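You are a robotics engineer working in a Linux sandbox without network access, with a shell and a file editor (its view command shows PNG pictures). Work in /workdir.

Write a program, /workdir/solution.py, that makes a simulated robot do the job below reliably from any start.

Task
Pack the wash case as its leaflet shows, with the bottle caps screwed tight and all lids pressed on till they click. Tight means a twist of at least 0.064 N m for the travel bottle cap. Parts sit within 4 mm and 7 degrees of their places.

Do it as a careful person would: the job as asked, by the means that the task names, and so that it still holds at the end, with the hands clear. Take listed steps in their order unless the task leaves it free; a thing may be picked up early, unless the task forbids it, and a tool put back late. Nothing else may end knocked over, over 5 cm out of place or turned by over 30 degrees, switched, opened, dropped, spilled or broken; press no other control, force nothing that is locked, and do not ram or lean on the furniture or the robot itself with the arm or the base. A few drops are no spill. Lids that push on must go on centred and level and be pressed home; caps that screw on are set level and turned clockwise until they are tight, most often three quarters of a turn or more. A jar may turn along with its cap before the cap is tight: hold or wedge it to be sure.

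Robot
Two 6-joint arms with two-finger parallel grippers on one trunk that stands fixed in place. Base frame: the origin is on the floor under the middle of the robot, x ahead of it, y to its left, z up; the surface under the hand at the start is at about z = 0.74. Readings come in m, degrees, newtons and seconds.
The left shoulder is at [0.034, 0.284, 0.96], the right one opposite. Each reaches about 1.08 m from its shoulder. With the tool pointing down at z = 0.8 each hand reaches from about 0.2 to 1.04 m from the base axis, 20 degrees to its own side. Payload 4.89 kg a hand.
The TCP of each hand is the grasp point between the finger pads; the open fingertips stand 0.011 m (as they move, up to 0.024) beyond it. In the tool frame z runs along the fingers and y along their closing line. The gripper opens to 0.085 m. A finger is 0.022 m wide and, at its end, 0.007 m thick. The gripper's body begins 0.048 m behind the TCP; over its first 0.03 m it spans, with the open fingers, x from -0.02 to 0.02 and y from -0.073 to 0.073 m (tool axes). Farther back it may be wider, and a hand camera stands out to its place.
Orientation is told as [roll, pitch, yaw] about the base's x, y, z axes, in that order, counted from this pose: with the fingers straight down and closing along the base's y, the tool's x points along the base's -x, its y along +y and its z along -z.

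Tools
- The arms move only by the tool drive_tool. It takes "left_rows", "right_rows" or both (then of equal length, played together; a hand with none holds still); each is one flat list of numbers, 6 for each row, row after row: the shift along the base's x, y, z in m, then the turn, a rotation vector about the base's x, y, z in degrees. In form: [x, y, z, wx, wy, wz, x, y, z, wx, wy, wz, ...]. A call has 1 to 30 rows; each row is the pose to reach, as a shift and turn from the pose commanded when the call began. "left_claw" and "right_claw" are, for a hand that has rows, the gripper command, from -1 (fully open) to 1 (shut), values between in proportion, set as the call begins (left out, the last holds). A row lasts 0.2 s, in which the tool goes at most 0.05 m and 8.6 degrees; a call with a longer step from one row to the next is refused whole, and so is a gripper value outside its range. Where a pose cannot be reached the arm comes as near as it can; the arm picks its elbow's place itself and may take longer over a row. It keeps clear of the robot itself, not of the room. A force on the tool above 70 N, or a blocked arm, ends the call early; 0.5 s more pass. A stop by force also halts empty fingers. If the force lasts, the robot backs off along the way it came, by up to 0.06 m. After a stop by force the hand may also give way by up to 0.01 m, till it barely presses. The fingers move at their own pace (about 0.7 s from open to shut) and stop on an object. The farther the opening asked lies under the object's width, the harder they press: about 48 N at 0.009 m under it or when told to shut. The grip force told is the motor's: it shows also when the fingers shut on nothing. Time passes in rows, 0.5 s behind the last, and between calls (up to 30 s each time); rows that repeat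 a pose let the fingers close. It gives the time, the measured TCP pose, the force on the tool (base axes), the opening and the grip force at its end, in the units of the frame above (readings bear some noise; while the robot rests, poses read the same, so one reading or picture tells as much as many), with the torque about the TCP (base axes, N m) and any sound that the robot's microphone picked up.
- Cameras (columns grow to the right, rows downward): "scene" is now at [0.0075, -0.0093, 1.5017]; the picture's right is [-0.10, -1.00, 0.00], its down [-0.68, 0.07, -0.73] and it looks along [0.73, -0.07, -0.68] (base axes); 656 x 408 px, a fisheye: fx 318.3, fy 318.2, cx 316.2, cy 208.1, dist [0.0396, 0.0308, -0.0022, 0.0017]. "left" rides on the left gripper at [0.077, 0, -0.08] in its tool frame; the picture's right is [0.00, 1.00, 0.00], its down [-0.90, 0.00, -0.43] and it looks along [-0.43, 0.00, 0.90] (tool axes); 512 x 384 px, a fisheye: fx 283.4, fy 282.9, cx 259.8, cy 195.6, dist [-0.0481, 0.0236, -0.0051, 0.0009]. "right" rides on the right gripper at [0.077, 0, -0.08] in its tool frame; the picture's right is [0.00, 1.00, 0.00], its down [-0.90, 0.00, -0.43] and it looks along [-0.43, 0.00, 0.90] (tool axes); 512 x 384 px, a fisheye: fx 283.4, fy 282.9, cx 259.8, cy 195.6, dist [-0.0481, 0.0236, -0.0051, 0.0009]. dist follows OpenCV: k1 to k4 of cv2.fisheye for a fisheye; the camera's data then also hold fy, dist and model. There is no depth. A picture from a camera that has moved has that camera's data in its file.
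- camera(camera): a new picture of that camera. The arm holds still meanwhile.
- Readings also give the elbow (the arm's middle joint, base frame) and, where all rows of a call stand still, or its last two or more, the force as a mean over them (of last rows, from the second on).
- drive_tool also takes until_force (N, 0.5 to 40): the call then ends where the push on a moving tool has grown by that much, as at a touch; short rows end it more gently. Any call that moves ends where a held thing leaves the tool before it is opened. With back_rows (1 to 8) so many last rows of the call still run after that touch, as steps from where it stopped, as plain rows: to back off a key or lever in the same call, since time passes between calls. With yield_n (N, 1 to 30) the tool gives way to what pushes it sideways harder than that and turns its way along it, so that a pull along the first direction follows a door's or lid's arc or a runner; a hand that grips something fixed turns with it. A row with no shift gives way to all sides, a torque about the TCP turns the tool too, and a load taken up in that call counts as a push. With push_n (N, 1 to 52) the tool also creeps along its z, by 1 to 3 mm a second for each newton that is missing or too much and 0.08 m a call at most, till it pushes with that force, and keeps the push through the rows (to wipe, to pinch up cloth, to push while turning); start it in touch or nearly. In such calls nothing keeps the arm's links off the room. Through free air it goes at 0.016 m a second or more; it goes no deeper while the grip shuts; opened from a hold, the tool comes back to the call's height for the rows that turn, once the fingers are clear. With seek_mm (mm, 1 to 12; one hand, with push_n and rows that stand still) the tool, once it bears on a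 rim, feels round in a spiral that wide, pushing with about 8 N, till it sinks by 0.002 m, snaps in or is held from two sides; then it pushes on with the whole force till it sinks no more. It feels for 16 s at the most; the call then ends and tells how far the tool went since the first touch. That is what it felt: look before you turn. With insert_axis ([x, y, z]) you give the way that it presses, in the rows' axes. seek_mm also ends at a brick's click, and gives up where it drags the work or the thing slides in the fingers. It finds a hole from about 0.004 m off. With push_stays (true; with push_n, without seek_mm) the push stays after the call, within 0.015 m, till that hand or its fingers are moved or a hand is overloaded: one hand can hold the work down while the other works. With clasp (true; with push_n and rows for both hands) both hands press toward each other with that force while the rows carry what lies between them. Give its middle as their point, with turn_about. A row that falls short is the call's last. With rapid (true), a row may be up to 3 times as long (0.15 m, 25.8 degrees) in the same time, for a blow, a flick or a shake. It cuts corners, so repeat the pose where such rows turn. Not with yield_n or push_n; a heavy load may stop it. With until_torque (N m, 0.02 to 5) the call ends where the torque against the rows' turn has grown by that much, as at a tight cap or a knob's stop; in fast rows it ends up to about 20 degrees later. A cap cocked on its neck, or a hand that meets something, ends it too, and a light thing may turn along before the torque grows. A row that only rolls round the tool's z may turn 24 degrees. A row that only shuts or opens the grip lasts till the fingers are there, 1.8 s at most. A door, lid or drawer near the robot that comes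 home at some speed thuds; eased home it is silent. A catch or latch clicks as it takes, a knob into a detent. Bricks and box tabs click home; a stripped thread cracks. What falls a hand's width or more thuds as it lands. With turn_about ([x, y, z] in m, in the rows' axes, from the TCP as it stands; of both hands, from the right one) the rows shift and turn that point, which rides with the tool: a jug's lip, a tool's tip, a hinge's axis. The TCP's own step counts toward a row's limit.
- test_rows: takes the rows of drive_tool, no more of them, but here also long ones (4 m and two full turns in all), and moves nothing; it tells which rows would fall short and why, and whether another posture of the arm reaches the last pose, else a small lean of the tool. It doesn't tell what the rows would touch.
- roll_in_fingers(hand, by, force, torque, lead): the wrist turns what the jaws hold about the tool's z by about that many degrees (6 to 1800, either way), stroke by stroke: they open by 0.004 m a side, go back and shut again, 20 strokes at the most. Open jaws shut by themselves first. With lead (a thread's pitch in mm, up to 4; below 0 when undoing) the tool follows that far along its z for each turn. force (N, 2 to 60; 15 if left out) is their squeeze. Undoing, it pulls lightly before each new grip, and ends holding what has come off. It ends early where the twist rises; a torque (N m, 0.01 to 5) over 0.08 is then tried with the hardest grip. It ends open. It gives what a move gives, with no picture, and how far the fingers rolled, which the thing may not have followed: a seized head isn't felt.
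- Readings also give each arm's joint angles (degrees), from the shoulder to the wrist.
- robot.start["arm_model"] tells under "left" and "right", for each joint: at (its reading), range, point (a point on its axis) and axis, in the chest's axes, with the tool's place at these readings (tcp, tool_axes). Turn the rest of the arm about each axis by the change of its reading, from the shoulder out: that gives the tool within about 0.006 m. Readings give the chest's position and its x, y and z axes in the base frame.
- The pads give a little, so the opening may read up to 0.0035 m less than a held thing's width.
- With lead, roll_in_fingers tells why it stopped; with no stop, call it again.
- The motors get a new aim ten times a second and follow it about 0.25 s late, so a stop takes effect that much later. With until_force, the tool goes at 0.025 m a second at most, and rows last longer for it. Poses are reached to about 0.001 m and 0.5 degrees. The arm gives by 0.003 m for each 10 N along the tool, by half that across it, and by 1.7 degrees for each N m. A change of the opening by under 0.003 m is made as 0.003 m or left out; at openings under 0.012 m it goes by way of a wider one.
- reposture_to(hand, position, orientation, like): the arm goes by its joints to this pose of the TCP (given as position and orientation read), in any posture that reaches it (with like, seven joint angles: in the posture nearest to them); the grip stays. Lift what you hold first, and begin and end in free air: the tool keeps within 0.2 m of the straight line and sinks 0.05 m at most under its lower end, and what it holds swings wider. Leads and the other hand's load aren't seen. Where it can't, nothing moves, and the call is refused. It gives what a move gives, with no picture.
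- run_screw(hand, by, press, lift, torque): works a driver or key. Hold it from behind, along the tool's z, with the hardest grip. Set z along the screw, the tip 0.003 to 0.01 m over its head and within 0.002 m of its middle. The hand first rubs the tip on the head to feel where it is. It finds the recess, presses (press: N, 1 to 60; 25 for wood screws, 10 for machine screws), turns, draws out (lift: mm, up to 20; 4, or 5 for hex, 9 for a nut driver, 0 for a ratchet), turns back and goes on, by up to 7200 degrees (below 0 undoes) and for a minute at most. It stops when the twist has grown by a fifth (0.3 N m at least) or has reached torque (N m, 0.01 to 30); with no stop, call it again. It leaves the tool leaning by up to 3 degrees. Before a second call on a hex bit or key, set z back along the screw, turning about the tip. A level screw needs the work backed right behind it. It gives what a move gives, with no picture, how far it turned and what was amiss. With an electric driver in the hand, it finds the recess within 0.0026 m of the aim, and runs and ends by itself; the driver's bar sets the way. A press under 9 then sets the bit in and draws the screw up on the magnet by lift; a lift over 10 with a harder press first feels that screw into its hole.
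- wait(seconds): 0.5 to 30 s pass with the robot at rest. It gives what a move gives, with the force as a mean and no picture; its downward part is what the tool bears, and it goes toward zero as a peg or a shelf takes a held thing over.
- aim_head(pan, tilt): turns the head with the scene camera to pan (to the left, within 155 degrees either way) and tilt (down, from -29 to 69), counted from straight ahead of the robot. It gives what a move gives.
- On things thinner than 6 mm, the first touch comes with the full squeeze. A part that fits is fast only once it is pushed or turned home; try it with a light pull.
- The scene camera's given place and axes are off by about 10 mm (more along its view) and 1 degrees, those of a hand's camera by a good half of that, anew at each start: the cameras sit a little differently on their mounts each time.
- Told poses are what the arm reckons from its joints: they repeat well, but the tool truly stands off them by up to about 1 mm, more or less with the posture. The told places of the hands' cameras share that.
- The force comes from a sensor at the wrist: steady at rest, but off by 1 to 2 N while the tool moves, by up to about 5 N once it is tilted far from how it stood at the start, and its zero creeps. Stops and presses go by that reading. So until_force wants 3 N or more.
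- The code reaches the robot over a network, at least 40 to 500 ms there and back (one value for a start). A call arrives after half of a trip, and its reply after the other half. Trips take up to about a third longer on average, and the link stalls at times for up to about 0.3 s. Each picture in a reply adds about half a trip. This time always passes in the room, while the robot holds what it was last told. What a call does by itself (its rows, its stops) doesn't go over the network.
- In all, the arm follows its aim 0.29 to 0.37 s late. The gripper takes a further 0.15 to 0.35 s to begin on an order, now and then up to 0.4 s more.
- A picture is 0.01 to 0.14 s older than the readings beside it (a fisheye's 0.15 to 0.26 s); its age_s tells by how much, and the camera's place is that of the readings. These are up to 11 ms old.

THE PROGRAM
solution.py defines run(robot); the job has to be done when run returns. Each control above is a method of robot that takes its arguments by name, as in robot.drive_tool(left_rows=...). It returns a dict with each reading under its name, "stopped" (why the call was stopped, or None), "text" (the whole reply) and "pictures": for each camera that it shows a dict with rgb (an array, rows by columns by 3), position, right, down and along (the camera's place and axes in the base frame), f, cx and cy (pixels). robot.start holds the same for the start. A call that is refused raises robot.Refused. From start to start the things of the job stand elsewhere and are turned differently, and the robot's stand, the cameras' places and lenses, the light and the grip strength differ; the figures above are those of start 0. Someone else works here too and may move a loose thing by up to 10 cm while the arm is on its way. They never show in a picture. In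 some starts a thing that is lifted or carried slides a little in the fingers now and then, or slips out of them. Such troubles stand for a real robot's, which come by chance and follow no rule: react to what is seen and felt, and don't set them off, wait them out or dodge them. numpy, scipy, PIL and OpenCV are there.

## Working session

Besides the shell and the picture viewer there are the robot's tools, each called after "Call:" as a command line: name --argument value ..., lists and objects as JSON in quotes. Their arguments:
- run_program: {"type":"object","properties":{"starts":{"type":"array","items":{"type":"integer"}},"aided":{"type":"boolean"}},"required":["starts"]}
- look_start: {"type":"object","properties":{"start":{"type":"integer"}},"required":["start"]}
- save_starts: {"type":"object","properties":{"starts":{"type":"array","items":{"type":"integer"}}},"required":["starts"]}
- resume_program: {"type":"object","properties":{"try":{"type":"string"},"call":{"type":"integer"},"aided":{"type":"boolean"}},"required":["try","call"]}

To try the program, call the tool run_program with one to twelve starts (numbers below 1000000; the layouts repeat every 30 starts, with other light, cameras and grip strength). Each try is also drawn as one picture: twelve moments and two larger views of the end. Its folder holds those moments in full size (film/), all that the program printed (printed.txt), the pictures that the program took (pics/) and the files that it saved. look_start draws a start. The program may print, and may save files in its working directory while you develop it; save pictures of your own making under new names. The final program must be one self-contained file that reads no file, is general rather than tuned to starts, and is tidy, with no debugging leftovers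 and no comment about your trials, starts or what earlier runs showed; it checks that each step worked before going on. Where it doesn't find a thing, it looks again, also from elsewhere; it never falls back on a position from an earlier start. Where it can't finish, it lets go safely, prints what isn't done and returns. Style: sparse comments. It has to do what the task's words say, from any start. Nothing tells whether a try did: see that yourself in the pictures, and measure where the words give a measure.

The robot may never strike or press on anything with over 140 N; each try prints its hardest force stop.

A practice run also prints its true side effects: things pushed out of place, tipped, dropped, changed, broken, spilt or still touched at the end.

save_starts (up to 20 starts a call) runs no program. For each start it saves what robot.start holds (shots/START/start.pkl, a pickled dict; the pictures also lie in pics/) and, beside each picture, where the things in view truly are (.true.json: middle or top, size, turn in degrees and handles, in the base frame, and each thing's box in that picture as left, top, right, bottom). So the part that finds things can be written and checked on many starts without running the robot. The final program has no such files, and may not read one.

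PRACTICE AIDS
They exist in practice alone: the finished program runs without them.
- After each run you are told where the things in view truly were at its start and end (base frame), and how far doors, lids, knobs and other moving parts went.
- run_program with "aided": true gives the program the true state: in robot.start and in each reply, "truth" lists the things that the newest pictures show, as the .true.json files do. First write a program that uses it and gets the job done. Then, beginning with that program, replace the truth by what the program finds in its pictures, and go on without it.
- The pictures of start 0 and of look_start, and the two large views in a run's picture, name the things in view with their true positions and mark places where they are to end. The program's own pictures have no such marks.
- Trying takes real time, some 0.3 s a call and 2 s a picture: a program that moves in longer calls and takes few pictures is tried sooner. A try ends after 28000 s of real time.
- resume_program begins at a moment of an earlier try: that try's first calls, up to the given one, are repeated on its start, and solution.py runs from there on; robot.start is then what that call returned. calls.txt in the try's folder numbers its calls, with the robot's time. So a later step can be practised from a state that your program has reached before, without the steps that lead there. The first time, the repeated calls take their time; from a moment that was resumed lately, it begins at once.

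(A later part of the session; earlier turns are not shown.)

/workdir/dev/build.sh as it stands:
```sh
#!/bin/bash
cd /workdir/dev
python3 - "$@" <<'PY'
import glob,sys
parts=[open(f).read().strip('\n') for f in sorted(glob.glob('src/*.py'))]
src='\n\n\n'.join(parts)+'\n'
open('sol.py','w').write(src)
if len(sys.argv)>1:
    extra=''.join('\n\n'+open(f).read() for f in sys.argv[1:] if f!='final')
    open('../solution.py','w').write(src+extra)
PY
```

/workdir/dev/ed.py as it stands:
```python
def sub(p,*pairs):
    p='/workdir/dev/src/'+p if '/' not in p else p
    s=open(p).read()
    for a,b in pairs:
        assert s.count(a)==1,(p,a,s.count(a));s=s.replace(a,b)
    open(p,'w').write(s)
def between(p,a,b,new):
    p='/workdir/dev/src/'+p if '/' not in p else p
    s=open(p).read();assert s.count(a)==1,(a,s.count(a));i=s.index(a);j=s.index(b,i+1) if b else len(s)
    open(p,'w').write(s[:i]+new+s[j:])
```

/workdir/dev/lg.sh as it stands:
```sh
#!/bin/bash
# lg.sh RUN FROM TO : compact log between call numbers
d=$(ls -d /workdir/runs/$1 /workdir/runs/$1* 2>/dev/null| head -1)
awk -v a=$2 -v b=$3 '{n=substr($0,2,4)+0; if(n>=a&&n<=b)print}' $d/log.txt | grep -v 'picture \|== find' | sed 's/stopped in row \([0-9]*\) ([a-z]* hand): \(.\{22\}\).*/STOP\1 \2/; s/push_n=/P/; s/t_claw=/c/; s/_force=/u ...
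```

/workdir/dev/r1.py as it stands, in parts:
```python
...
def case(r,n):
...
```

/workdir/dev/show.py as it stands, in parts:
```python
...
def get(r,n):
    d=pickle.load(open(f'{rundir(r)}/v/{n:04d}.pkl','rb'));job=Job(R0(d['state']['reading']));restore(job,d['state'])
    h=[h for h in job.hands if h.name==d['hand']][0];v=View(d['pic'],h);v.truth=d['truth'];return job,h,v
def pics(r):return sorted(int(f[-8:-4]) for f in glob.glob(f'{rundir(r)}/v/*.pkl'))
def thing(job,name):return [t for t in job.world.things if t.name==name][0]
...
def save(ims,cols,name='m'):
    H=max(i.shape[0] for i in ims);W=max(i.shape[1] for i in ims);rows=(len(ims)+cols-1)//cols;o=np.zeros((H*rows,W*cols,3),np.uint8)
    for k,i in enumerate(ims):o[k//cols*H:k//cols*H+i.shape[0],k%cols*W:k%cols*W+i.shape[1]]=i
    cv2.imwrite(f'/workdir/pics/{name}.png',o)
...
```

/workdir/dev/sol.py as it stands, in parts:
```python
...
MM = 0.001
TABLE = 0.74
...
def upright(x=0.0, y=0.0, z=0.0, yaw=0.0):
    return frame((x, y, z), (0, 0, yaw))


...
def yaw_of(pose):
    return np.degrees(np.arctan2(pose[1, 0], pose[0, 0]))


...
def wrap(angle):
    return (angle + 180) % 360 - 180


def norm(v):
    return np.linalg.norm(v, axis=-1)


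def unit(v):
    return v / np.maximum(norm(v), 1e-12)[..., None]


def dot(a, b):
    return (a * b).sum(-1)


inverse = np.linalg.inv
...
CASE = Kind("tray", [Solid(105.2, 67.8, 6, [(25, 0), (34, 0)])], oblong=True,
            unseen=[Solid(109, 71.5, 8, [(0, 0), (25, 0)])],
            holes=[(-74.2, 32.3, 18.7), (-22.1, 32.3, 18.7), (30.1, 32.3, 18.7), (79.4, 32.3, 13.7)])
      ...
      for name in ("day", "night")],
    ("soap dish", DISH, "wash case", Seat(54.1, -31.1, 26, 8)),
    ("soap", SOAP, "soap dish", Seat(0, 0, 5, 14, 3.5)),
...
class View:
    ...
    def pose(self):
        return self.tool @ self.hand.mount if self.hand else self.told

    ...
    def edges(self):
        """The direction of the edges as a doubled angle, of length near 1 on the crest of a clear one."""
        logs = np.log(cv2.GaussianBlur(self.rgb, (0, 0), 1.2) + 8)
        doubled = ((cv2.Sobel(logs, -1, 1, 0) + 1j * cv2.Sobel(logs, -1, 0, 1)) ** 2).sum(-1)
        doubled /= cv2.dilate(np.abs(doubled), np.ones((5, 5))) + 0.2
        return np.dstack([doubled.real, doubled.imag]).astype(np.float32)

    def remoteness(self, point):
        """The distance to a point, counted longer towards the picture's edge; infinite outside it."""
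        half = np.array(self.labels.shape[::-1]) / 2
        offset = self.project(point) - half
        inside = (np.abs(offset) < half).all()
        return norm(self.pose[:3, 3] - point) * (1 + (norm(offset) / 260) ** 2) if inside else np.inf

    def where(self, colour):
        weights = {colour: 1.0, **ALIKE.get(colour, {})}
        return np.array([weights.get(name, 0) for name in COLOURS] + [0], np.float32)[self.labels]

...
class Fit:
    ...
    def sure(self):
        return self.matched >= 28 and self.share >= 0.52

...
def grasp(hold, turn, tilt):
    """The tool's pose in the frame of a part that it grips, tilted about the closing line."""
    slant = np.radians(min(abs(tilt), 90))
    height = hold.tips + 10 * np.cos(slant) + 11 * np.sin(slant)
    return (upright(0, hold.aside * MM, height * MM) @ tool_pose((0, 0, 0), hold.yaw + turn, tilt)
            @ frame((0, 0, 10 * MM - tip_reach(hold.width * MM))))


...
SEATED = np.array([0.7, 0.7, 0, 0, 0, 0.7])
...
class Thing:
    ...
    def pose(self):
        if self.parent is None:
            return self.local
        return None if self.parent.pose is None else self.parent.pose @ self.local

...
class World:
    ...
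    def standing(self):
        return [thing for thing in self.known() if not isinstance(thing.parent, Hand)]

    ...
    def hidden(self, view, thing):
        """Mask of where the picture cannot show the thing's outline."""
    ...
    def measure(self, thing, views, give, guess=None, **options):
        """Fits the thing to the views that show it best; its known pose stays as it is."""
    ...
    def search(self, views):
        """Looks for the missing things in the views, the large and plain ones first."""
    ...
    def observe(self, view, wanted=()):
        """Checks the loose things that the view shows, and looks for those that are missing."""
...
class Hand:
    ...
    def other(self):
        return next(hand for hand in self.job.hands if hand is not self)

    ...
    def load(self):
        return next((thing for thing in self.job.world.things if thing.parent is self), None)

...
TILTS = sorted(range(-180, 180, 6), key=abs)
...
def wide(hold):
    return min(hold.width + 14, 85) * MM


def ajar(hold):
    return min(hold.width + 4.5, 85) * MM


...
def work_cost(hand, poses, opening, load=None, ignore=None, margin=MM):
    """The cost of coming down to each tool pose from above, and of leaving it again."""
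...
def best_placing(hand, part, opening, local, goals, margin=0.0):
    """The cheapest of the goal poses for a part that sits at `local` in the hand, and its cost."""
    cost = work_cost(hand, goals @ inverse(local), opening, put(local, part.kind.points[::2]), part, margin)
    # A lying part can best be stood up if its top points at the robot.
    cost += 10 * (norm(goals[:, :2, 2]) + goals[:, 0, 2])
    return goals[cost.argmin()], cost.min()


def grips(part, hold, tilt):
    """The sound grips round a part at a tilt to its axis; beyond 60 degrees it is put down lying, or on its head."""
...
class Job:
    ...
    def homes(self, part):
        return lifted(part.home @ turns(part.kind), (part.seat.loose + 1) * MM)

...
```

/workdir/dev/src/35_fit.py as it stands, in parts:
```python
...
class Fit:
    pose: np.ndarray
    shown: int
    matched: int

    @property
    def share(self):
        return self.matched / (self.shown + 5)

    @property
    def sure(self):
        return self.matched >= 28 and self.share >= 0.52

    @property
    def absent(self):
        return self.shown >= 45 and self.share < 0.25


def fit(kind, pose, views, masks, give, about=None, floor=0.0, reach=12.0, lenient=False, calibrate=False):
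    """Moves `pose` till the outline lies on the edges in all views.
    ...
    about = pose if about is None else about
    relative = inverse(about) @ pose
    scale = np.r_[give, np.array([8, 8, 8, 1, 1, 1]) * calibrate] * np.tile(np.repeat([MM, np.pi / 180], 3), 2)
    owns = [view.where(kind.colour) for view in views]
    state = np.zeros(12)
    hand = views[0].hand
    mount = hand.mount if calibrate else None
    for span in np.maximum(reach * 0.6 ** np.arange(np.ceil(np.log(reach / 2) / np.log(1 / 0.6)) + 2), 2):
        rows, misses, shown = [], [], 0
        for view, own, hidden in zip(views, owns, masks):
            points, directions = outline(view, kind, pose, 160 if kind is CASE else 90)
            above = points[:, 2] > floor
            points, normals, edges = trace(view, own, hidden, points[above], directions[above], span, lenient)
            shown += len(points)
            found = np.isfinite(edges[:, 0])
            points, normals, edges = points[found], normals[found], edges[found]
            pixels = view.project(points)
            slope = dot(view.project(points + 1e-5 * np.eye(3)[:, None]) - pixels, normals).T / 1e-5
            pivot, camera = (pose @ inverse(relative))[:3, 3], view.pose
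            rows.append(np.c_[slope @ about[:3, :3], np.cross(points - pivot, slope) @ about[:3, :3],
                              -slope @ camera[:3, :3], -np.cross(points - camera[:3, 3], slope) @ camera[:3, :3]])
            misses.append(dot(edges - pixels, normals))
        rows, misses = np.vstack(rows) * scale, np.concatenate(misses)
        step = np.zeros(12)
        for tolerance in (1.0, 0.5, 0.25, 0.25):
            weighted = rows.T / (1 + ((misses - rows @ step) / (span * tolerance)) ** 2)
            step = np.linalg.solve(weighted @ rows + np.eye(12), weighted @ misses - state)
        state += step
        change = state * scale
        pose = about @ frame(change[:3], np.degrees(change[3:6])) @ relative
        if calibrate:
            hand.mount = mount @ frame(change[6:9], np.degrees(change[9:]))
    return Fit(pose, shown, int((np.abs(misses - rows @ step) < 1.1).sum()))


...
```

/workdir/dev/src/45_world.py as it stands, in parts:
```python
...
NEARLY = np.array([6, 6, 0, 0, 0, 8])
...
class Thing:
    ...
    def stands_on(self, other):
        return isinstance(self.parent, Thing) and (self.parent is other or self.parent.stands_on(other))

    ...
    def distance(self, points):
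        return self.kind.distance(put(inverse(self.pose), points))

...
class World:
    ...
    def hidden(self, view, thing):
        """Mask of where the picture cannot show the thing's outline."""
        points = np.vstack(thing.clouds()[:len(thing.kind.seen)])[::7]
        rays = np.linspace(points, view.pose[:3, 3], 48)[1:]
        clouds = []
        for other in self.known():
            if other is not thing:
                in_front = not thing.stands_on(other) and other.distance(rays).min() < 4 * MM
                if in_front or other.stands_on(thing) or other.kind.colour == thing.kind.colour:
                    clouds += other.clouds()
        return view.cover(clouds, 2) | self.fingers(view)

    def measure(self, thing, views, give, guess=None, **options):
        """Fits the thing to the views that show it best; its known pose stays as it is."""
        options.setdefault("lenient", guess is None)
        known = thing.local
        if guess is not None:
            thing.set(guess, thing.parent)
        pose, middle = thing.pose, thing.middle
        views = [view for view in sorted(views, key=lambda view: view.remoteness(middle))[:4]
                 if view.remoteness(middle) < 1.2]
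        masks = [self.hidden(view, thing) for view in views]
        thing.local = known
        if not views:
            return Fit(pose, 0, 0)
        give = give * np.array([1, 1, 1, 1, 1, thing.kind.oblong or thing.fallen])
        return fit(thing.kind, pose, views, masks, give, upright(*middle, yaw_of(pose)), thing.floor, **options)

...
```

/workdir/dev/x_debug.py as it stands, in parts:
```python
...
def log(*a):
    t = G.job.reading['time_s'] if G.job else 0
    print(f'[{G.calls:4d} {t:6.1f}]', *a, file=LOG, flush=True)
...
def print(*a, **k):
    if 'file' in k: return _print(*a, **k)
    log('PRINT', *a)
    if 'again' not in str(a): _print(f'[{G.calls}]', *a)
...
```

```bash
cd /workdir/dev; cat > t18.py <<'E'
import re,glob,numpy as np
rows=[];low=[]
for d in sorted(glob.glob('/workdir/runs/03[3579]_*')):
    cur='';fit=None
    for l in open(d+'/log.txt'):
        if '######## pack' in l:cur=l.split('pack ')[1].split(' cpu')[0]
        if '== ' in l and 'find' not in l:step=l.split('== ')[1].split()[0]
        m=re.search(r'fit wash case give6 (\d+)/(\d+)=([\d.]+)',l)
        if m:fit=(int(m[1]),int(m[2]),float(m[3]),l[1:5])
        m=re.search(r'errs wash case:\[([^\]]*)\]',l)
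        if m and fit:
            e=np.array(m[1].split(),float);rows.append((d[-12:],cur,step,*fit,np.hypot(*e[:2])));fit=None
        m=re.search(r'LOWER (.*) (straight|corner) felt.*height (\S+)',l)
        if m and float(m[3])<2.2:low.append((float(m[3]),m[1],d[-12:],l[1:5]))
import collections
print(len(rows))
for lo,hi in((28,45),(45,70),(70,100),(100,150),(150,999)):
    s=np.array([r[5] for r in rows if lo<=r[4]<hi and r[7]<4 and r[1]!='wash case lid'])
    print(lo,hi,len(s),np.percentile(s,[0,.5,1,2,5,10,25,50]).round(2))
print('lid',np.percentile([r[5] for r in rows if r[4]>=45 and r[1]=='wash case lid'],[0,1,5,10,25,50]))
print([ (r[0],r[6],r[2],r[3],r[4],round(r[7],1)) for r in rows if r[4]>=70 and r[5]<.55 and r[7]<4 and r[1]!='wash case lid'][:50])
print('errs',np.percentile([r[7] for r in rows if '138' not in r[0]],[50,90,99,99.9]))
print(collections.Counter((r[0],r[1]) for r in rows if r[7]>3).most_common(25))
print(len(low),sorted(low)[:14])
E
python3 t18.py
cat > t19.py <<'E'
from show import *
job,h,v=get('039_start123',424);w=job.world;part=thing(job,'soap dish')
print(w.case.pose[:3,3],yaw_of(w.case.pose),w.leaflet[:3,3],yaw_of(w.leaflet),[ (x.name,x.parking,x.parked) for x in job.hands])
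for t in w.standing():print(t.name,(inverse(w.case.pose)@t.pose)[:3,3].round(4))
for hold in part.kind.holds:
  for hand in job.hands:
    s=''
    for tilt in sorted(TILTS[:17]):
        for g in grips(part,hold,tilt):
            a=work_cost(hand,part.pose@g.grasp[None],wide(hold))[0];b=best_placing(hand,part,ajar(hold),inverse(g.grasp),job.homes(part)@g.rest)[1]
            s+=f' {tilt}:{a:.0f}/{b:.0f}'.replace('inf','-')
    print(hold.width,hold.aside,hand.name,s)
E
python3 t19.py
```

```text
2913
28 45 67 [0.54 0.56 0.57 0.6  0.64 0.75 0.8  0.84]
45 70 181 [0.3  0.44 0.47 0.55 0.63 0.74 0.84 0.88]
70 100 552 [0.42 0.46 0.55 0.6  0.72 0.79 0.86 0.91]
100 150 1145 [0.24 0.5  0.56 0.66 0.74 0.81 0.9  0.93]
150 999 735 [0.14 0.59 0.63 0.69 0.77 0.84 0.94 0.96]
lid [0.68  0.706 0.822 0.85  0.87  0.9  ]
[('/033_start29', ' 246', 'place', 24, 161, np.float64(0.7)), ('/033_start29', ' 248', 'place', 28, 156, np.float64(0.7)), ('/035_start12', ' 363', 'pick', 44, 99, np.float64(0.9)), ('/035_start12', ' 373', 'pick', 41, 101, np.float64(0.9)), ('/035_start12', ' 381', 'pick', 44, 97, np.float64(0.7)), ('/035_start12', ' 389', 'pick', 46, 101, np.float64(0.8)), ('/035_start13', ' 589', 'place', 58, 110, np.float64(0.3)), ('/035_start16', ' 304', 'pick', 45, 97, np.float64(0.8)), ('/035_start18', ' 617', 'press', 52, 100, np.float64(0.7)), ('/037_start11', ' 480', 'press', 51, 104, np.float64(0.5)), ('/037_start14', ' 235', 'set_down', 65, 120, np.float64(0.7)), ('/037_start16', ' 249', 'set_down', 28, 112, np.float64(0.7)), ('/037_start17', ' 633', 'place', 36, 72, np.float64(1.1)), ('/037_start23', ' 405', 'press', 49, 100, np.float64(1.3)), ('039_start120', ' 460', 'press', 53, 94, np.float64(1.3)), ('039_start130', '  50', 'place', 66, 126, np.float64(0.3)), ('039_start134',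 '  94', 'place', 71, 136, np.float64(0.8)), ('039_start136', ' 472', 'press', 49, 96, np.float64(0.4))]
errs [ 0.65306967  1.33078172  3.55304095 11.93809492]
[(('039_start138', "shampoo bottle's cap"), 43), (('/037_start21', 'shampoo bottle'), 15), (('/037_start17', 'soap dish lid'), 10), (('039_start138', 'shampoo bottle'), 8), (('/037_start16', "shampoo bottle's cap"), 3), (('039_start138', 'shower gel bottle'), 3), (('039_start138', 'conditioner bottle'), 3), (('/033_start25', "night cream pot's lid"), 1), (('/033_start28', 'wash case lid'), 1), (('/035_start10', "conditioner bottle's cap"), 1), (('/035_start12', "conditioner bottle's cap"), 1), (('/035_start13', "shampoo bottle's cap"), 1), (('/037_start14', "night cream pot's lid"), 1), (('/037_start14', 'wash case lid'), 1), (('039_start133', 'soap dish lid'), 1), (('039_start134', 'wash case lid'), 1), (('039_start135', 'toothbrush tube'), 1)]
557 [(-3.4, 'shampoo bottle', '039_start138', '  82'), (-2.9, 'soap', 's/033_start5', ' 413'), (-2.4, "shampoo bottle's cap", '/035_start16', ' 195'), (-2.0, 'soap', '/037_start14', ' 596'), (-1.7, "shampoo bottle's cap", '/033_start24', ' 133'), (-1.6, "conditioner bottle's cap", '039_start123', ' 220'), (-1.5, 'soap', '/035_start16', ' 801'), (-1.5, 'soap', '/037_start21', ' 608'), (-1.3, "conditioner bottle's cap", '039_start126', ' 215'), (-1.3, 'day cream pot', '/037_start12', ' 384'), (-1.3, "shampoo bottle's cap", '/033_start26', ' 115'), (-1.3, 'soap', '/037_start10', ' 642'), (-1.2, 'soap', '/033_start24', ' 471'), (-1.2, 'soap', '/037_start12', ' 574')]
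[ 0.811 -0.028  0.74 ] -72.86481215351576 [0.974 0.001 0.74 ] 1.3499999999999999 [('right', array([ 0.42, -0.27,  1.03]), True), ('left', array([0.42, 0.27, 1.03]), False)]
wash case [-0.  0.  0.]
shampoo bottle [-0.074  0.032  0.008]
shower gel bottle [-0.021  0.033  0.008]
conditioner bottle [0.03  0.032 0.008]
shampoo bottle's cap [-0.074  0.032  0.078]
shower gel bottle's cap [-0.021  0.033  0.078]
conditioner bottle's cap [0.03  0.032 0.078]
toothbrush tube [0.079 0.033 0.005]
day cream pot [-0.074 -0.032  0.025]
night cream pot [-0.016 -0.032  0.025]
day cream pot's lid [-0.074 -0.032  0.047]
night cream pot's lid [-0.016 -0.031  0.047]
soap dish [-0.21 -0.05  0.  ]
soap [ 0.169 -0.172  0.   ]
soap dish lid [ 0.314 -0.256  0.   ]
wash case lid [0.343 0.03  0.   ]
73.5 0 right  -48:-/- -48:-/- -42:8/- -42:-/- -36:6/- -36:-/- -30:4/- -30:-/- -24:3/- -24:-/- -18:2/- -18:-/- -12:1/- -12:1/- -6:0/- -6:0/- 0:0/- 0:0/- 6:0/- 6:0/- 12:1/- 12:0/- 18:-/- 18:0/- 24:-/- 24:0/- 30:-/- 30:0/- 36:-/- 36:0/- 42:-/- 42:0/- 48:-/- 48:0/-
73.5 0 left  -48:-/- -48:9/- -42:8/- -42:7/- -36:6/- -36:6/- -30:4/- -30:4/- -24:3/- -24:3/- -18:2/- -18:2/- -12:1/- -12:1/- -6:0/- -6:0/- 0:0/- 0:0/- 6:0/- 6:0/- 12:0/- 12:0/- 18:0/- 18:0/- 24:0/- 24:0/- 30:0/- 30:0/- 36:0/- 36:0/- 42:0/- 42:0/- 48:0/- 48:0/-
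73.5 -18 right  -48:10/- -48:-/- -42:7/- -42:-/- -36:6/- -36:-/- -30:4/- -30:-/- -24:3/- -24:-/- -18:2/- -18:-/- -12:1/- -12:1/- -6:0/- -6:0/- 0:0/- 0:0/- 6:0/- 6:0/- 12:0/- 12:0/- 18:-/- 18:0/- 24:-/- 24:0/- 30:-/- 30:0/- 36:-/- 36:0/- 42:-/- 42:0/- 48:-/- 48:0/-
73.5 -18 left  -48:10/- -48:9/- -42:7/- -42:7/- -36:6/- -36:6/- -30:4/- -30:4/- -24:3/- -24:3/- -18:2/- -18:2/- -12:1/- -12:1/- -6:0/- -6:0/- 0:0/- 0:0/- 6:0/- 6:0/- 12:0/- 12:0/- 18:0/- 18:0/- 24:0/- 24:0/- 30:0/- 30:0/- 36:0/- 36:0/- 42:0/- 42:0/- 48:0/- 48:0/-
73.5 18 right  -48:-/- -48:-/- -42:-/- -42:-/- -36:6/- -36:-/- -30:4/- -30:-/- -24:3/- -24:-/- -18:2/- -18:-/- -12:1/- -12:-/- -6:0/- -6:1/- 0:0/- 0:0/- 6:0/- 6:0/- 12:-/- 12:0/- 18:-/- 18:0/- 24:-/- 24:0/- 30:-/- 30:0/- 36:-/- 36:0/- 42:-/- 42:0/- 48:-/- 48:0/-
73.5 18 left  -48:-/- -48:14/- -42:-/- -42:7/- -36:6/- -36:6/- -30:4/- -30:4/- -24:3/- -24:3/- -18:2/- -18:2/- -12:1/- -12:1/- -6:0/- -6:0/- 0:0/- 0:0/- 6:0/- 6:0/- 12:0/- 12:0/- 18:0/- 18:0/- 24:0/- 24:0/- 30:0/- 30:0/- 36:0/- 36:0/- 42:0/- 42:0/- 48:5/- 48:0/-
80 0.0 right  -48:-/- -48:-/- -42:-/- -42:-/- -36:7/- -36:-/- -30:5/- -30:-/- -24:4/- -24:-/- -18:3/- -18:-/- -12:2/- -12:3/- -6:2/- -6:2/- 0:1/- 0:1/- 6:1/- 6:1/- 12:2/- 12:1/- 18:-/- 18:1/- 24:-/- 24:1/- 30:-/- 30:1/- 36:-/- 36:1/- 42:-/- 42:1/- 48:-/- 48:2/-
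80 0.0 left  -48:-/- -48:10/- -42:-/- -42:8/- -36:7/- -36:7/- -30:5/- -30:5/- -24:4/- -24:4/- -18:3/- -18:3/- -12:2/- -12:2/- -6:1/- -6:1/- 0:1/- 0:1/- 6:1/- 6:1/- 12:1/- 12:1/- 18:1/- 18:1/- 24:1/- 24:1/- 30:1/- 30:1/- 36:1/- 36:1/- 42:1/- 42:1/- 48:1/- 48:2/-
56 0.0 right  -48:9/- -48:-/- -42:7/- -42:-/- -36:6/- -36:-/- -30:4/- -30:-/- -24:3/- -24:-/- -18:2/- -18:-/- -12:1/- -12:-/- -6:0/- -6:1/- 0:0/- 0:0/- 6:0/- 6:0/- 12:-/- 12:0/- 18:-/- 18:0/- 24:-/- 24:0/- 30:-/- 30:0/- 36:-/- 36:0/- 42:-/- 42:0/- 48:-/- 48:1/-
56 0.0 left  -48:9/- -48:-/- -42:7/- -42:-/- -36:6/- -36:-/- -30:4/- -30:-/- -24:3/- -24:-/- -18:2/- -18:-/- -12:1/- -12:-/- -6:0/- -6:-/- 0:0/- 0:-/- 6:0/- 6:-/- 12:0/- 12:-/- 18:0/- 18:-/- 24:0/- 24:-/- 30:0/- 30:-/- 36:0/- 36:-/- 42:0/- 42:-/- 48:1/- 48:-/-
```

```bash
cd /workdir/dev; ./lg.sh 037_start21 26 160 ' l n\| r n' | cut -c1-150 | head -70; grep -n 'fit night cream pot' ../runs/039_start123/log.txt | grep give0.7 | cut -c1-150
```

```text
26 ######## pack shampoo bottle cpu 10
29 fit wash case give6 227/247=0.90 move [-0.15 -0.51 -0.] [0. 0. 0.03]
29 errs wash case:[-0.3 -0.06 -0. -0.29]
29 fit wash case give0.7 228/247=0.90 move [-0. 0.01 0.] [0. 0. -0.]
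29 == pick shampoo bottle left Hold(width=36, tips=42, yaw=0.0, aside=0.0, cost=0.0) lean 0 rest 0 cost 0.0
31 fit wash case give6 282/286=0.97 move [-0.02 0.08 -0.] [0. 0. -0.17]
31 errs wash case:[-0.3 -0.05 -0. -0.29]
34 fit wash case give6 248/254=0.96 move [0.2 0.21 -0.] [0. 0. -0.19]
34 errs wash case:[-0.3 -0.05 -0. -0.29]
37 errs wash case:[-0.3 -0.05 -0. -0.29]
39 == place left
40 DROP shampoo bottle height 12
42 PRINT the shampoo bottle slipped out of the fingers; trying again
51 fit shampoo bottle give2 0/212=0.00 move [0. 0. -0.] [0. 0. -0.]
51 RECOGNISE shampoo bottle True [0.83 0.13 0.82] views 4 lean 0 err [0.17 -0.54 0.5] parent False truth [0.833, 0.166, 0.781] 0
51 fit wash case give6 301/320=0.93 move [0.2 -0.33 -0.] [0. 0. 0.07]
51 errs wash case:[-0.3 -0.05 -0. -0.29]
53 fit wash case give6 235/240=0.96 move [0.27 0.04 -0.] [0. 0. 0.02]
53 errs wash case:[-0.02 -0.01 -0. -0.27]
53 fit wash case give0.7 235/240=0.96 move [0. 0. 0.] [0. 0. 0.]
53 == pick shampoo bottle left Hold(width=36, tips=42, yaw=0.0, aside=0.0, cost=0.0) lean 0 rest 0 cost 0.0
55 fit wash case give6 87/99=0.84 move [-0.25 -5.38 0.] [0. 0. 0.11]
55 errs wash case:[-0.27 -5.39 -0. -0.16]
58 fit wash case give6 61/70=0.81 move [-0.38 -1.44 -0.] [0. 0. 0.01]
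58 errs wash case:[-0.27 -5.39 -0. -0.16]
61 fit wash case give6 29/37=0.69 move [-5.31 -4.15 -0.] [0. 0. -0.24]
61 errs wash case:[-5.58 -9.53 -0. -0.4]
63 == place left
65 fit wash case give6 59/190=0.30 move [5.31 -0.93 0.] [0. 0. 0.68]
65 fit shower gel bottle give6 20/20=0.80 move [-0.45 0.46 0.] [0. 0. 0.]
65 fit day cream pot's lid give6 5/5=0.50 move [-0.41 -0.13 0.] [0. 0. 0.]
65 errs wash case:[-5.58 -9.53 -0. -0.4] shampoo bottle:[1.14 -1.34 -0.3]
65 fit wash case give0.7 10/201=0.05 move [0.05 -0.6 0.] [0. 0. -0.12]
69 LOWER shampoo bottle straight felt [-1.3 0.8 7.1] height 26.1
71 fit wash case give6 67/189=0.35 move [5.31 -2.82 0.] [0. 0. 0.62]
71 fit shower gel bottle give6 21/21=0.81 move [0.06 0.69 0.] [0. 0. 0.]
71 fit day cream pot's lid give6 5/6=0.45 move [0.38 -0.69 0.] [0. 0. 0.]
71 errs wash case:[-5.58 -9.53 -0. -0.4] shampoo bottle:[1.45 -1.21 0.2]
71 fit wash case give0.7 16/202=0.08 move [-0.03 -0.41 0.] [0. 0. -0.03]
75 LOWER shampoo bottle straight felt [-0.6 0.3 5.2] height 26.0
77 fit wash case give6 65/190=0.33 move [5.19 -2.52 0.] [0. 0. 0.63]
77 fit shower gel bottle give6 20/20=0.80 move [-0.25 0.54 0.] [0. 0. 0.]
77 fit day cream pot's lid give6 5/5=0.50 move [0.39 0.34 0.] [0. 0. 0.]
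77 errs wash case:[-5.58 -9.53 -0. -0.4] shampoo bottle:[1.64 -0.6 0.]
77 fit wash case give0.7 16/202=0.08 move [-0.03 -0.41 0.] [0. 0. -0.39]
81 LOWER shampoo bottle straight felt [-0.4 1.1 5.6] height 26.2
83 fit wash case give6 70/193=0.35 move [5.47 -2.55 0.] [0. 0. 0.07]
83 fit shower gel bottle give6 19/19=0.79 move [-0.15 0.84 0.] [0. 0. 0.]
83 fit day cream pot's lid give6 4/4=0.44 move [0.04 -0.1 0.] [0. 0. 0.]
83 errs wash case:[-5.58 -9.53 -0. -0.4] shampoo bottle:[1.64 -1.1 0.3]
83 fit wash case give0.7 19/205=0.09 move [0.3 -0.62 0.] [0. 0. -0.28]
87 LOWER shampoo bottle straight felt [-1.4 0.8 5.2] height 26.0
89 fit wash case give6 60/195=0.30 move [5.33 -0.68 0.] [0. 0. 0.59]
89 fit shower gel bottle give6 20/20=0.80 move [0.09 0.7 0.] [0. 0. 0.]
89 fit day cream pot's lid give6 4/4=0.44 move [0.16 -0.29 0.] [0. 0. 0.]
89 errs wash case:[-5.58 -9.53 -0. -0.4] shampoo bottle:[1.52 -1.18 0.2]
89 fit wash case give0.7 14/206=0.07 move [-0.3 -0.18 0.] [0. 0. 0.23]
93 LOWER shampoo bottle straight felt [-1.6 0.9 5.8] height 26.1
95 fit wash case give6 67/187=0.35 move [5.23 -2.28 0.] [0. 0. 0.67]
95 fit shower gel bottle give6 22/22=0.81 move [0.24 1.12 0.] [0. 0. 0.]
95 fit day cream pot's lid give6 5/5=0.50 move [0.63 0.14 0.] [0. 0. 0.]
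95 errs wash case:[-5.58 -9.53 -0. -0.4] shampoo bottle:[1.92 -0.78 0.3]
95 fit wash case give0.7 18/202=0.09 move [-0.08 -0.26 0.] [0. 0. 0.04]
99 LOWER shampoo bottle straight felt [-1.5 -0.1 5.7] height 26.1
101 fit wash case give6 66/190=0.34 move [5.23 -1.01 0.] [0. 0. 0.64]
101 fit shower gel bottle give6 25/25=0.83 move [-0.22 0.86 0.] [0. 0. 0.]
101 fit day cream pot's lid give6 5/5=0.50 move [0.17 0.19 0.] [0. 0. 0.]
101 errs wash case:[-5.58 -9.53 -0. -0.4] shampoo bottle:[1.12 -0.58 0.]
101 fit wash case give0.7 21/198=0.10 move [0.55 -0.6 0.] [0. 0. -0.8]
105 LOWER shampoo bottle straight felt [-1.4 0.4 7.5] height 26.0
528:[ 315  700.5]    fit night cream pot give0.7 41/44=0.84 move [0.29 0.31 0.  ] [0. 0. 0.]
587:[ 347  766.1]    fit night cream pot give0.7 49/55=0.82 move [ 0.14 -3.53  0.  ] [ 0.  0. -0.]
608:[ 360  793.3]    fit night cream pot give0.7 2/5=0.20 move [-0.66  0.54  0.  ] [ 0.  0. -0.]
620:[ 368  806.0]    fit night cream pot's lid give0.7 81/90=0.85 move [ 0.28 -0.28  0.  ] [ 0.  0. -0.]
```

```bash
cd /workdir/dev; python3 show.py 039_start123 347 037_start21 55 61 033_start29 246 035_start12 363 039_start130 50
```

```text
(no output)
```

View /workdir/pics/m.png

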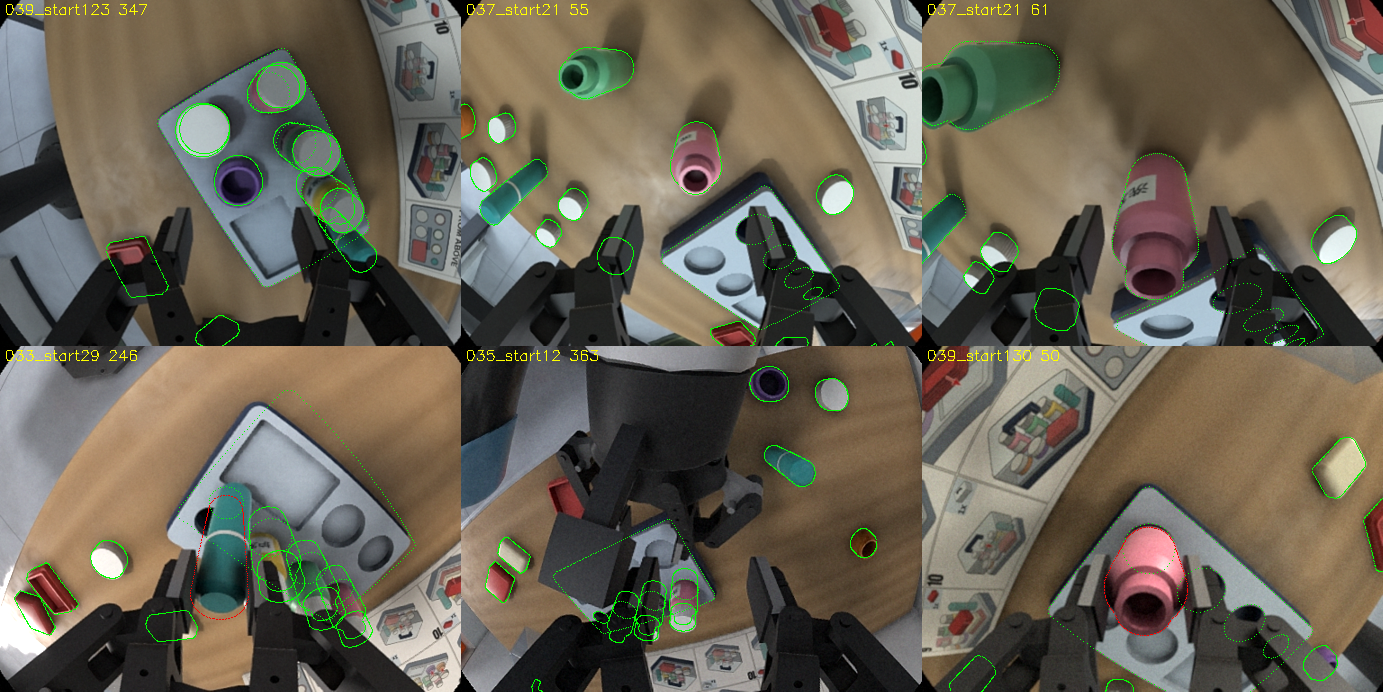

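```bash
cd /workdir/dev; ./lg.sh 039_start123 305 370 ' l n\| r n' | cut -c1-170; cat > t20.py <<'E'
from show import *
job,h,v=get('039_start123',347);w=job.world;p=thing(job,'night cream pot');w.observe(v,(job.case,))
print([ (u['centre']) for u in v.truth if u['name']==p.name],p.middle,p.pose[:3,3])
m=w.hidden(v,p);f=w.measure(p,[v],SEATED,reach=4);print(f.pose[:3,3],f.matched,f.shown)
a=edges(v,p.kind,p.pose,m,s=7,size=520,floor=p.floor,reach=4);b=edges(v,p.kind,f.pose,m,s=7,size=520,floor=p.floor,reach=2)
job,h,v=get('039_start130',50);w=job.world
c=edges(v,CASE,job.case.pose,w.hidden(v,job.case),s=1.5,size=520)
save([a,b,c],3)
E
python3 t20.py
```

```text
305 == place left
307 fit wash case give6 107/108=0.95 move [0.26 -0.34 0.] [0. 0. 0.06]
307 errs wash case:[0.44 -0.34 -0. 0.03] night cream pot:[0.94 -0.21 0.5]
307 fit wash case give0.7 108/109=0.95 move [-0. 0. 0.] [0. 0. -0.]
312 LOWER night cream pot straight felt [-0.2 0. -0.7] height 0.3
315 fit wash case give6 111/112=0.95 move [-0.26 -0.12 0.] [0. 0. 0.1]
315 errs wash case:[0.18 -0.46 -0. 0.13]
315 fit night cream pot give0.7 41/44=0.84 move [0.29 0.31 0.] [0. 0. 0.]
315 ######## pack day cream pot's lid cpu 39
318 fit wash case give6 121/121=0.96 move [0.27 -0.05 0.] [0. 0. 0.13]
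318 errs wash case:[0.45 -0.52 -0. 0.25]
318 fit day cream pot give0.7 39/44=0.80 move [-1.42 -0.66 0.] [0. 0. -0.]
318 == pick day cream pot's lid left Hold(width=42, tips=3.5, yaw=0.0, aside=0.0, cost=0.0) lean 0 rest 0 cost 0.0
320 errs wash case:[0.45 -0.52 -0. 0.25]
323 errs wash case:[0.45 -0.52 -0. 0.25]
326 errs wash case:[0.45 -0.52 -0. 0.25]
328 == place left
330 fit wash case give6 88/121=0.70 move [-0.36 0.54 0.] [0. 0. -0.13]
330 fit soap dish give6 9/10=0.60 move [-0.07 -0. 0.] [0. 0. 0.43]
330 errs wash case:[0.09 0.02 -0. 0.12] day cream pot's lid:[-0.44 -0.23 -0.15]
330 fit day cream pot give0.7 7/13=0.39 move [0.27 -0.27 0.] [0. 0. -0.]
335 LOWER day cream pot's lid straight felt [0.1 0.3 -0.4] height 0.5
338 fit wash case give6 118/118=0.96 move [0.41 -0.47 0.] [0. 0. 0.07]
338 errs wash case:[0.5 -0.45 -0. 0.2]
338 fit day cream pot's lid give0.7 82/90=0.86 move [0.32 0.07 0.] [0. 0. -0.]
338 == press day cream pot's lid
340 fit wash case give6 144/145=0.96 move [-0.12 0.42 -0.] [0. 0. -0.12]
340 errs wash case:[0.38 -0.02 -0. 0.08]
344 ######## pack night cream pot's lid cpu 41
347 fit wash case give6 110/150=0.71 move [-0.86 1.69 0.] [0. 0. -0.06]
347 fit soap dish give6 8/9=0.57 move [-0.03 0.48 0.] [0. 0. 1.42]
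347 errs wash case:[-0.48 1.66 -0. 0.02] night cream pot:[-0.52 3.14 -0.1]
347 fit night cream pot give0.7 49/55=0.82 move [0.14 -3.53 0.] [0. 0. -0.]
347 == pick night cream pot's lid left Hold(width=42, tips=3.5, yaw=0.0, aside=0.0, cost=0.0) lean 12 rest 0 cost 0.7
349 errs wash case:[-0.48 1.66 -0. 0.02]
352 errs wash case:[-0.48 1.66 -0. 0.02]
355 errs wash case:[-0.48 1.66 -0. 0.02]
357 == place left
360 fit wash case give6 74/85=0.82 move [0.38 -0.48 0.] [0. 0. 0.03]
360 errs wash case:[-0.1 1.18 -0. 0.05] night cream pot's lid:[0.26 -0.63 -0.24]
360 fit night cream pot give0.7 2/5=0.20 move [-0.66 0.54 0.] [0. 0. -0.]
365 LOWER night cream pot's lid straight felt [-0.1 0.4 0.2] height 0.4
368 fit wash case give6 121/137=0.85 move [-0.56 0.3 0.] [0. 0. -0.03]
368 errs wash case:[-0.66 1.49 -0. 0.02]
368 fit night cream pot's lid give0.7 81/90=0.85 move [0.28 -0.28 0.] [0. 0. -0.]
368 == press night cream pot's lid
370 fit wash case give6 105/105=0.95 move [0.75 -1.42 0.] [0. 0. 0.11]
370 errs wash case:[0.09 0.07 -0. 0.14]
[[0.776, -0.02, 0.779]] [ 0.775 -0.017  0.775] [ 0.775 -0.017  0.765]
[ 0.776 -0.02   0.765] 49 55
```

View /workdir/pics/m.png

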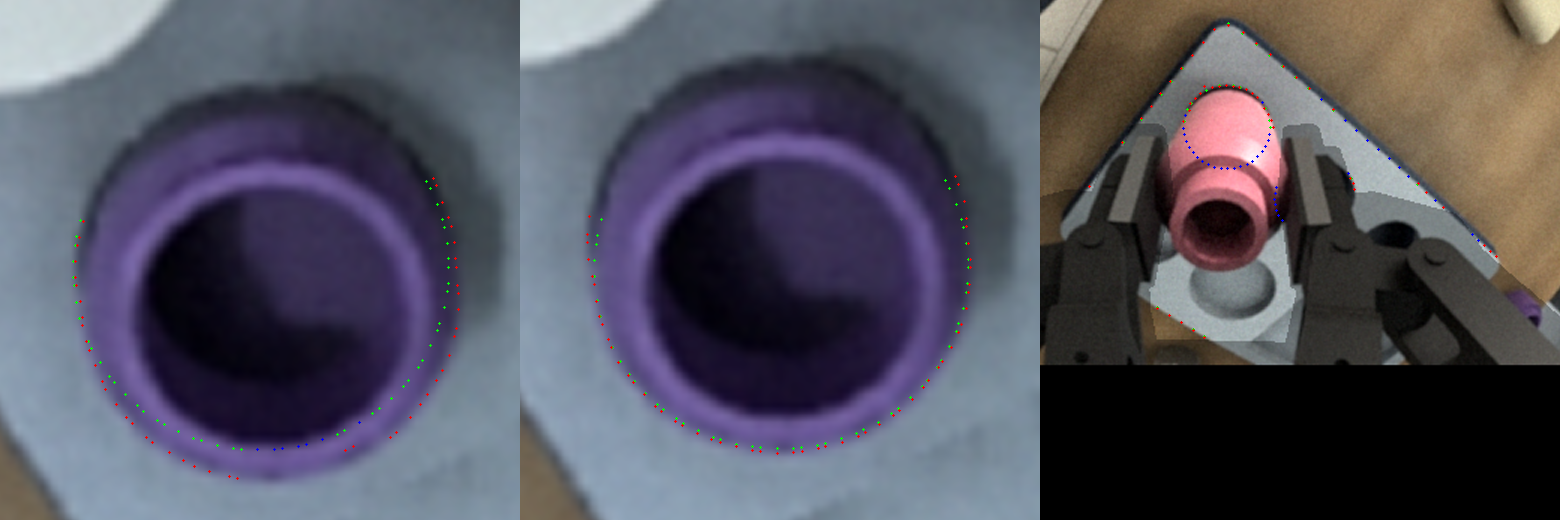

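```bash
cd /workdir/dev; python3 - <<'E'
from ed import *
sub('35_fit.py',
("""    shown: int
    matched: int

    @property
    def share(self):""","""    shown: int
    facings: np.ndarray

    @property
    def matched(self):
        return len(self.facings)

    @property
    def slack(self):
        \"\"\"The level directions across which too few matched edges run to fix the pose.\"\"\"
        support, directions = np.linalg.eigh(self.facings.T @ self.facings)
        return np.c_[directions.T, (0, 0)][support < 6]

    @property
    def share(self):"""),
("""        rows, misses, shown = [], [], 0
""","""        rows, misses, facings, shown = [], [], [], 0
"""),
("""            misses.append(dot(edges - pixels, normals))
""","""            misses.append(dot(edges - pixels, normals))
            facings.append(unit(slope[:, :2]))
"""),
("""    return Fit(pose, shown, int((np.abs(misses - rows @ step) < 1.1).sum()))
""","""    return Fit(pose, shown, np.vstack(facings)[np.abs(misses - rows @ step) < 1.1])
"""))
sub('45_world.py',("return Fit(pose, 0, 0)","return Fit(pose, 0, np.zeros((0, 2)))"),
("""                in_front = not thing.stands_on(other) and other.distance(rays).min() < 4 * MM
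                if in_front or other.stands_on(thing) or other.kind.colour == thing.kind.colour:
""","""                in_front = not thing.stands_on(other) and other.distance(rays).min() < 4 * MM
                above = other.stands_on(thing) or thing is self.case and isinstance(other.parent, Hand)
                if in_front or above or other.kind.colour == thing.kind.colour:
"""))
E
./build.sh; cat > t21.py <<'E'
from show import *
out=[]
for d in sys.argv[2:]:
    r=d.split('/')[-1]
    for n in pics(r)[9::2]:
        job,h,v=get(r,n);w=job.world;c=job.case
        T=[u for u in v.truth or [] if u['name']=='wash case']
        if not T or c.pose is None or v.remoteness(c.middle)>.55:continue
        t=np.array(T[0]['centre'][:2])
        if norm(c.pose[:2,3]-t)>.003:continue
        m=[w.hidden(v,c)];res=[]
        for fl in (0,TABLE+.033):
            f=fit(CASE,c.pose,[v],m,NEARLY,upright(*c.middle,yaw_of(c.pose)),fl,reach=8,lenient=True)
            s,e=np.linalg.eigh(f.facings.T@f.facings)
            res.append([f.shown,f.matched,*s,*np.abs((f.pose[:2,3]-t)@e*1e3),wrap(yaw_of(f.pose)-yaw_of(c.pose))])
        out.append((r,n,np.array(res),v.remoteness(c.middle)))
pickle.dump(out,open(sys.argv[1],'wb'))
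E
(timeout 560 python3 t21.py c1.pkl ../runs/033_* & timeout 560 python3 t21.py c2.pkl ../runs/039_start1[23][0-7] ../runs/037_start21; wait); ls -la c1.pkl c2.pkl
```

```text
-rw-r--r-- 1 agent agent 61233 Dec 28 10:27 c1.pkl
-rw-r--r-- 1 agent agent 71851 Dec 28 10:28 c2.pkl
```

```bash
cd /workdir/dev; cat > t22.py <<'E'
import pickle,numpy as np
np.set_printoptions(precision=2,suppress=True,linewidth=200)
D=pickle.load(open('c1.pkl','rb'))+pickle.load(open('c2.pkl','rb'));R=np.array([d[2] for d in D]);print(len(D))
for k in(0,1):
    r=R[:,k];share=r[:,1]/(r[:,0]+5);sure=(r[:,1]>=28)&(share>=.52)
    print('variant',k,'sure',sure.sum(),'share pct (shown>=60)',np.percentile(share[r[:,0]>=60],[0,.5,1,2,5,10,50]))
    for lo,hi in((0,1),(1,3),(3,6),(6,10),(10,15),(15,30),(30,999)):
        e=np.r_[r[sure&(r[:,2]>=lo)&(r[:,2]<hi),4],r[sure&(r[:,3]>=lo)&(r[:,3]<hi),5]]
        if len(e):print('  support',lo,hi,len(e),np.percentile(e,[50,90,97,100]))
    print('  yaw',np.percentile(np.abs(r[sure,6]),[50,90,99,100]))
    print('  worst',[(D[i][0],D[i][1],r[i]) for i in np.argsort(-np.where(sure&(r[:,2]>=6),r[:,4:6].max(1),0))[:5]])
E
python3 t22.py
```

```text
765
variant 0 sure 707 share pct (shown>=60) [0.54 0.58 0.64 0.69 0.78 0.85 0.94]
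  support 0 1 5 [0.17 0.69 0.7  0.7 ]
  support 1 3 3 [0.64 0.82 0.85 0.87]
  support 3 6 2 [0.67 1.09 1.16 1.19]
  support 6 10 10 [0.34 0.73 1.2  1.4 ]
  support 10 15 40 [0.47 1.35 2.59 4.13]
  support 15 30 142 [0.43 1.05 1.39 2.05]
  support 30 999 1212 [0.38 0.96 1.62 4.39]
  yaw [0.07 0.21 0.82 2.03]
  worst [('033_start22', 306, array([36.  , 36.  , 12.  , 24.  ,  4.13,  1.33,  0.25])), ('039_start133', 243, array([97.  , 90.  , 30.49, 59.51,  3.72,  0.1 ,  0.52])), ('039_start133', 452, array([115.  ,  78.  ,  35.85,  42.15,   3.13,   0.6 ,  -0.07])), ('039_start133', 237, array([139.  , 131.  ,  57.85,  73.15,   2.93,   0.28,   0.32])), ('039_start135', 290, array([48.  , 30.  , 10.02, 19.98,  2.83,  1.4 ,  2.03]))]
variant 1 sure 582 share pct (shown>=60) [0.18 0.46 0.52 0.61 0.7  0.83 0.94]
  support 0 1 5 [1.18 1.82 2.08 2.19]
  support 1 3 11 [1.18 2.06 2.11 2.13]
  support 3 6 17 [0.68 1.33 1.6  1.76]
  support 6 10 65 [0.52 1.33 1.73 2.35]
  support 10 15 61 [0.38 1.25 1.89 3.82]
  support 15 30 141 [0.53 1.29 1.66 3.56]
  support 30 999 864 [0.37 1.   1.72 2.8 ]
  yaw [0.08 0.28 1.07 2.03]
  worst [('033_start29', 331, array([106.  ,  74.  ,  10.94,  63.06,   3.82,   0.5 ,  -0.05])), ('039_start133', 243, array([44.  , 43.  , 14.5 , 28.5 ,  1.05,  3.56, -0.67])), ('039_start135', 290, array([48.  , 30.  , 10.02, 19.98,  2.83,  1.4 ,  2.03])), ('039_start133', 237, array([69.  , 64.  , 16.66, 47.34,  0.47,  2.77,  0.35])), ('037_start21', 671, array([52.  , 41.  ,  7.77, 33.23,  0.7 ,  2.73,  0.84]))]
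```

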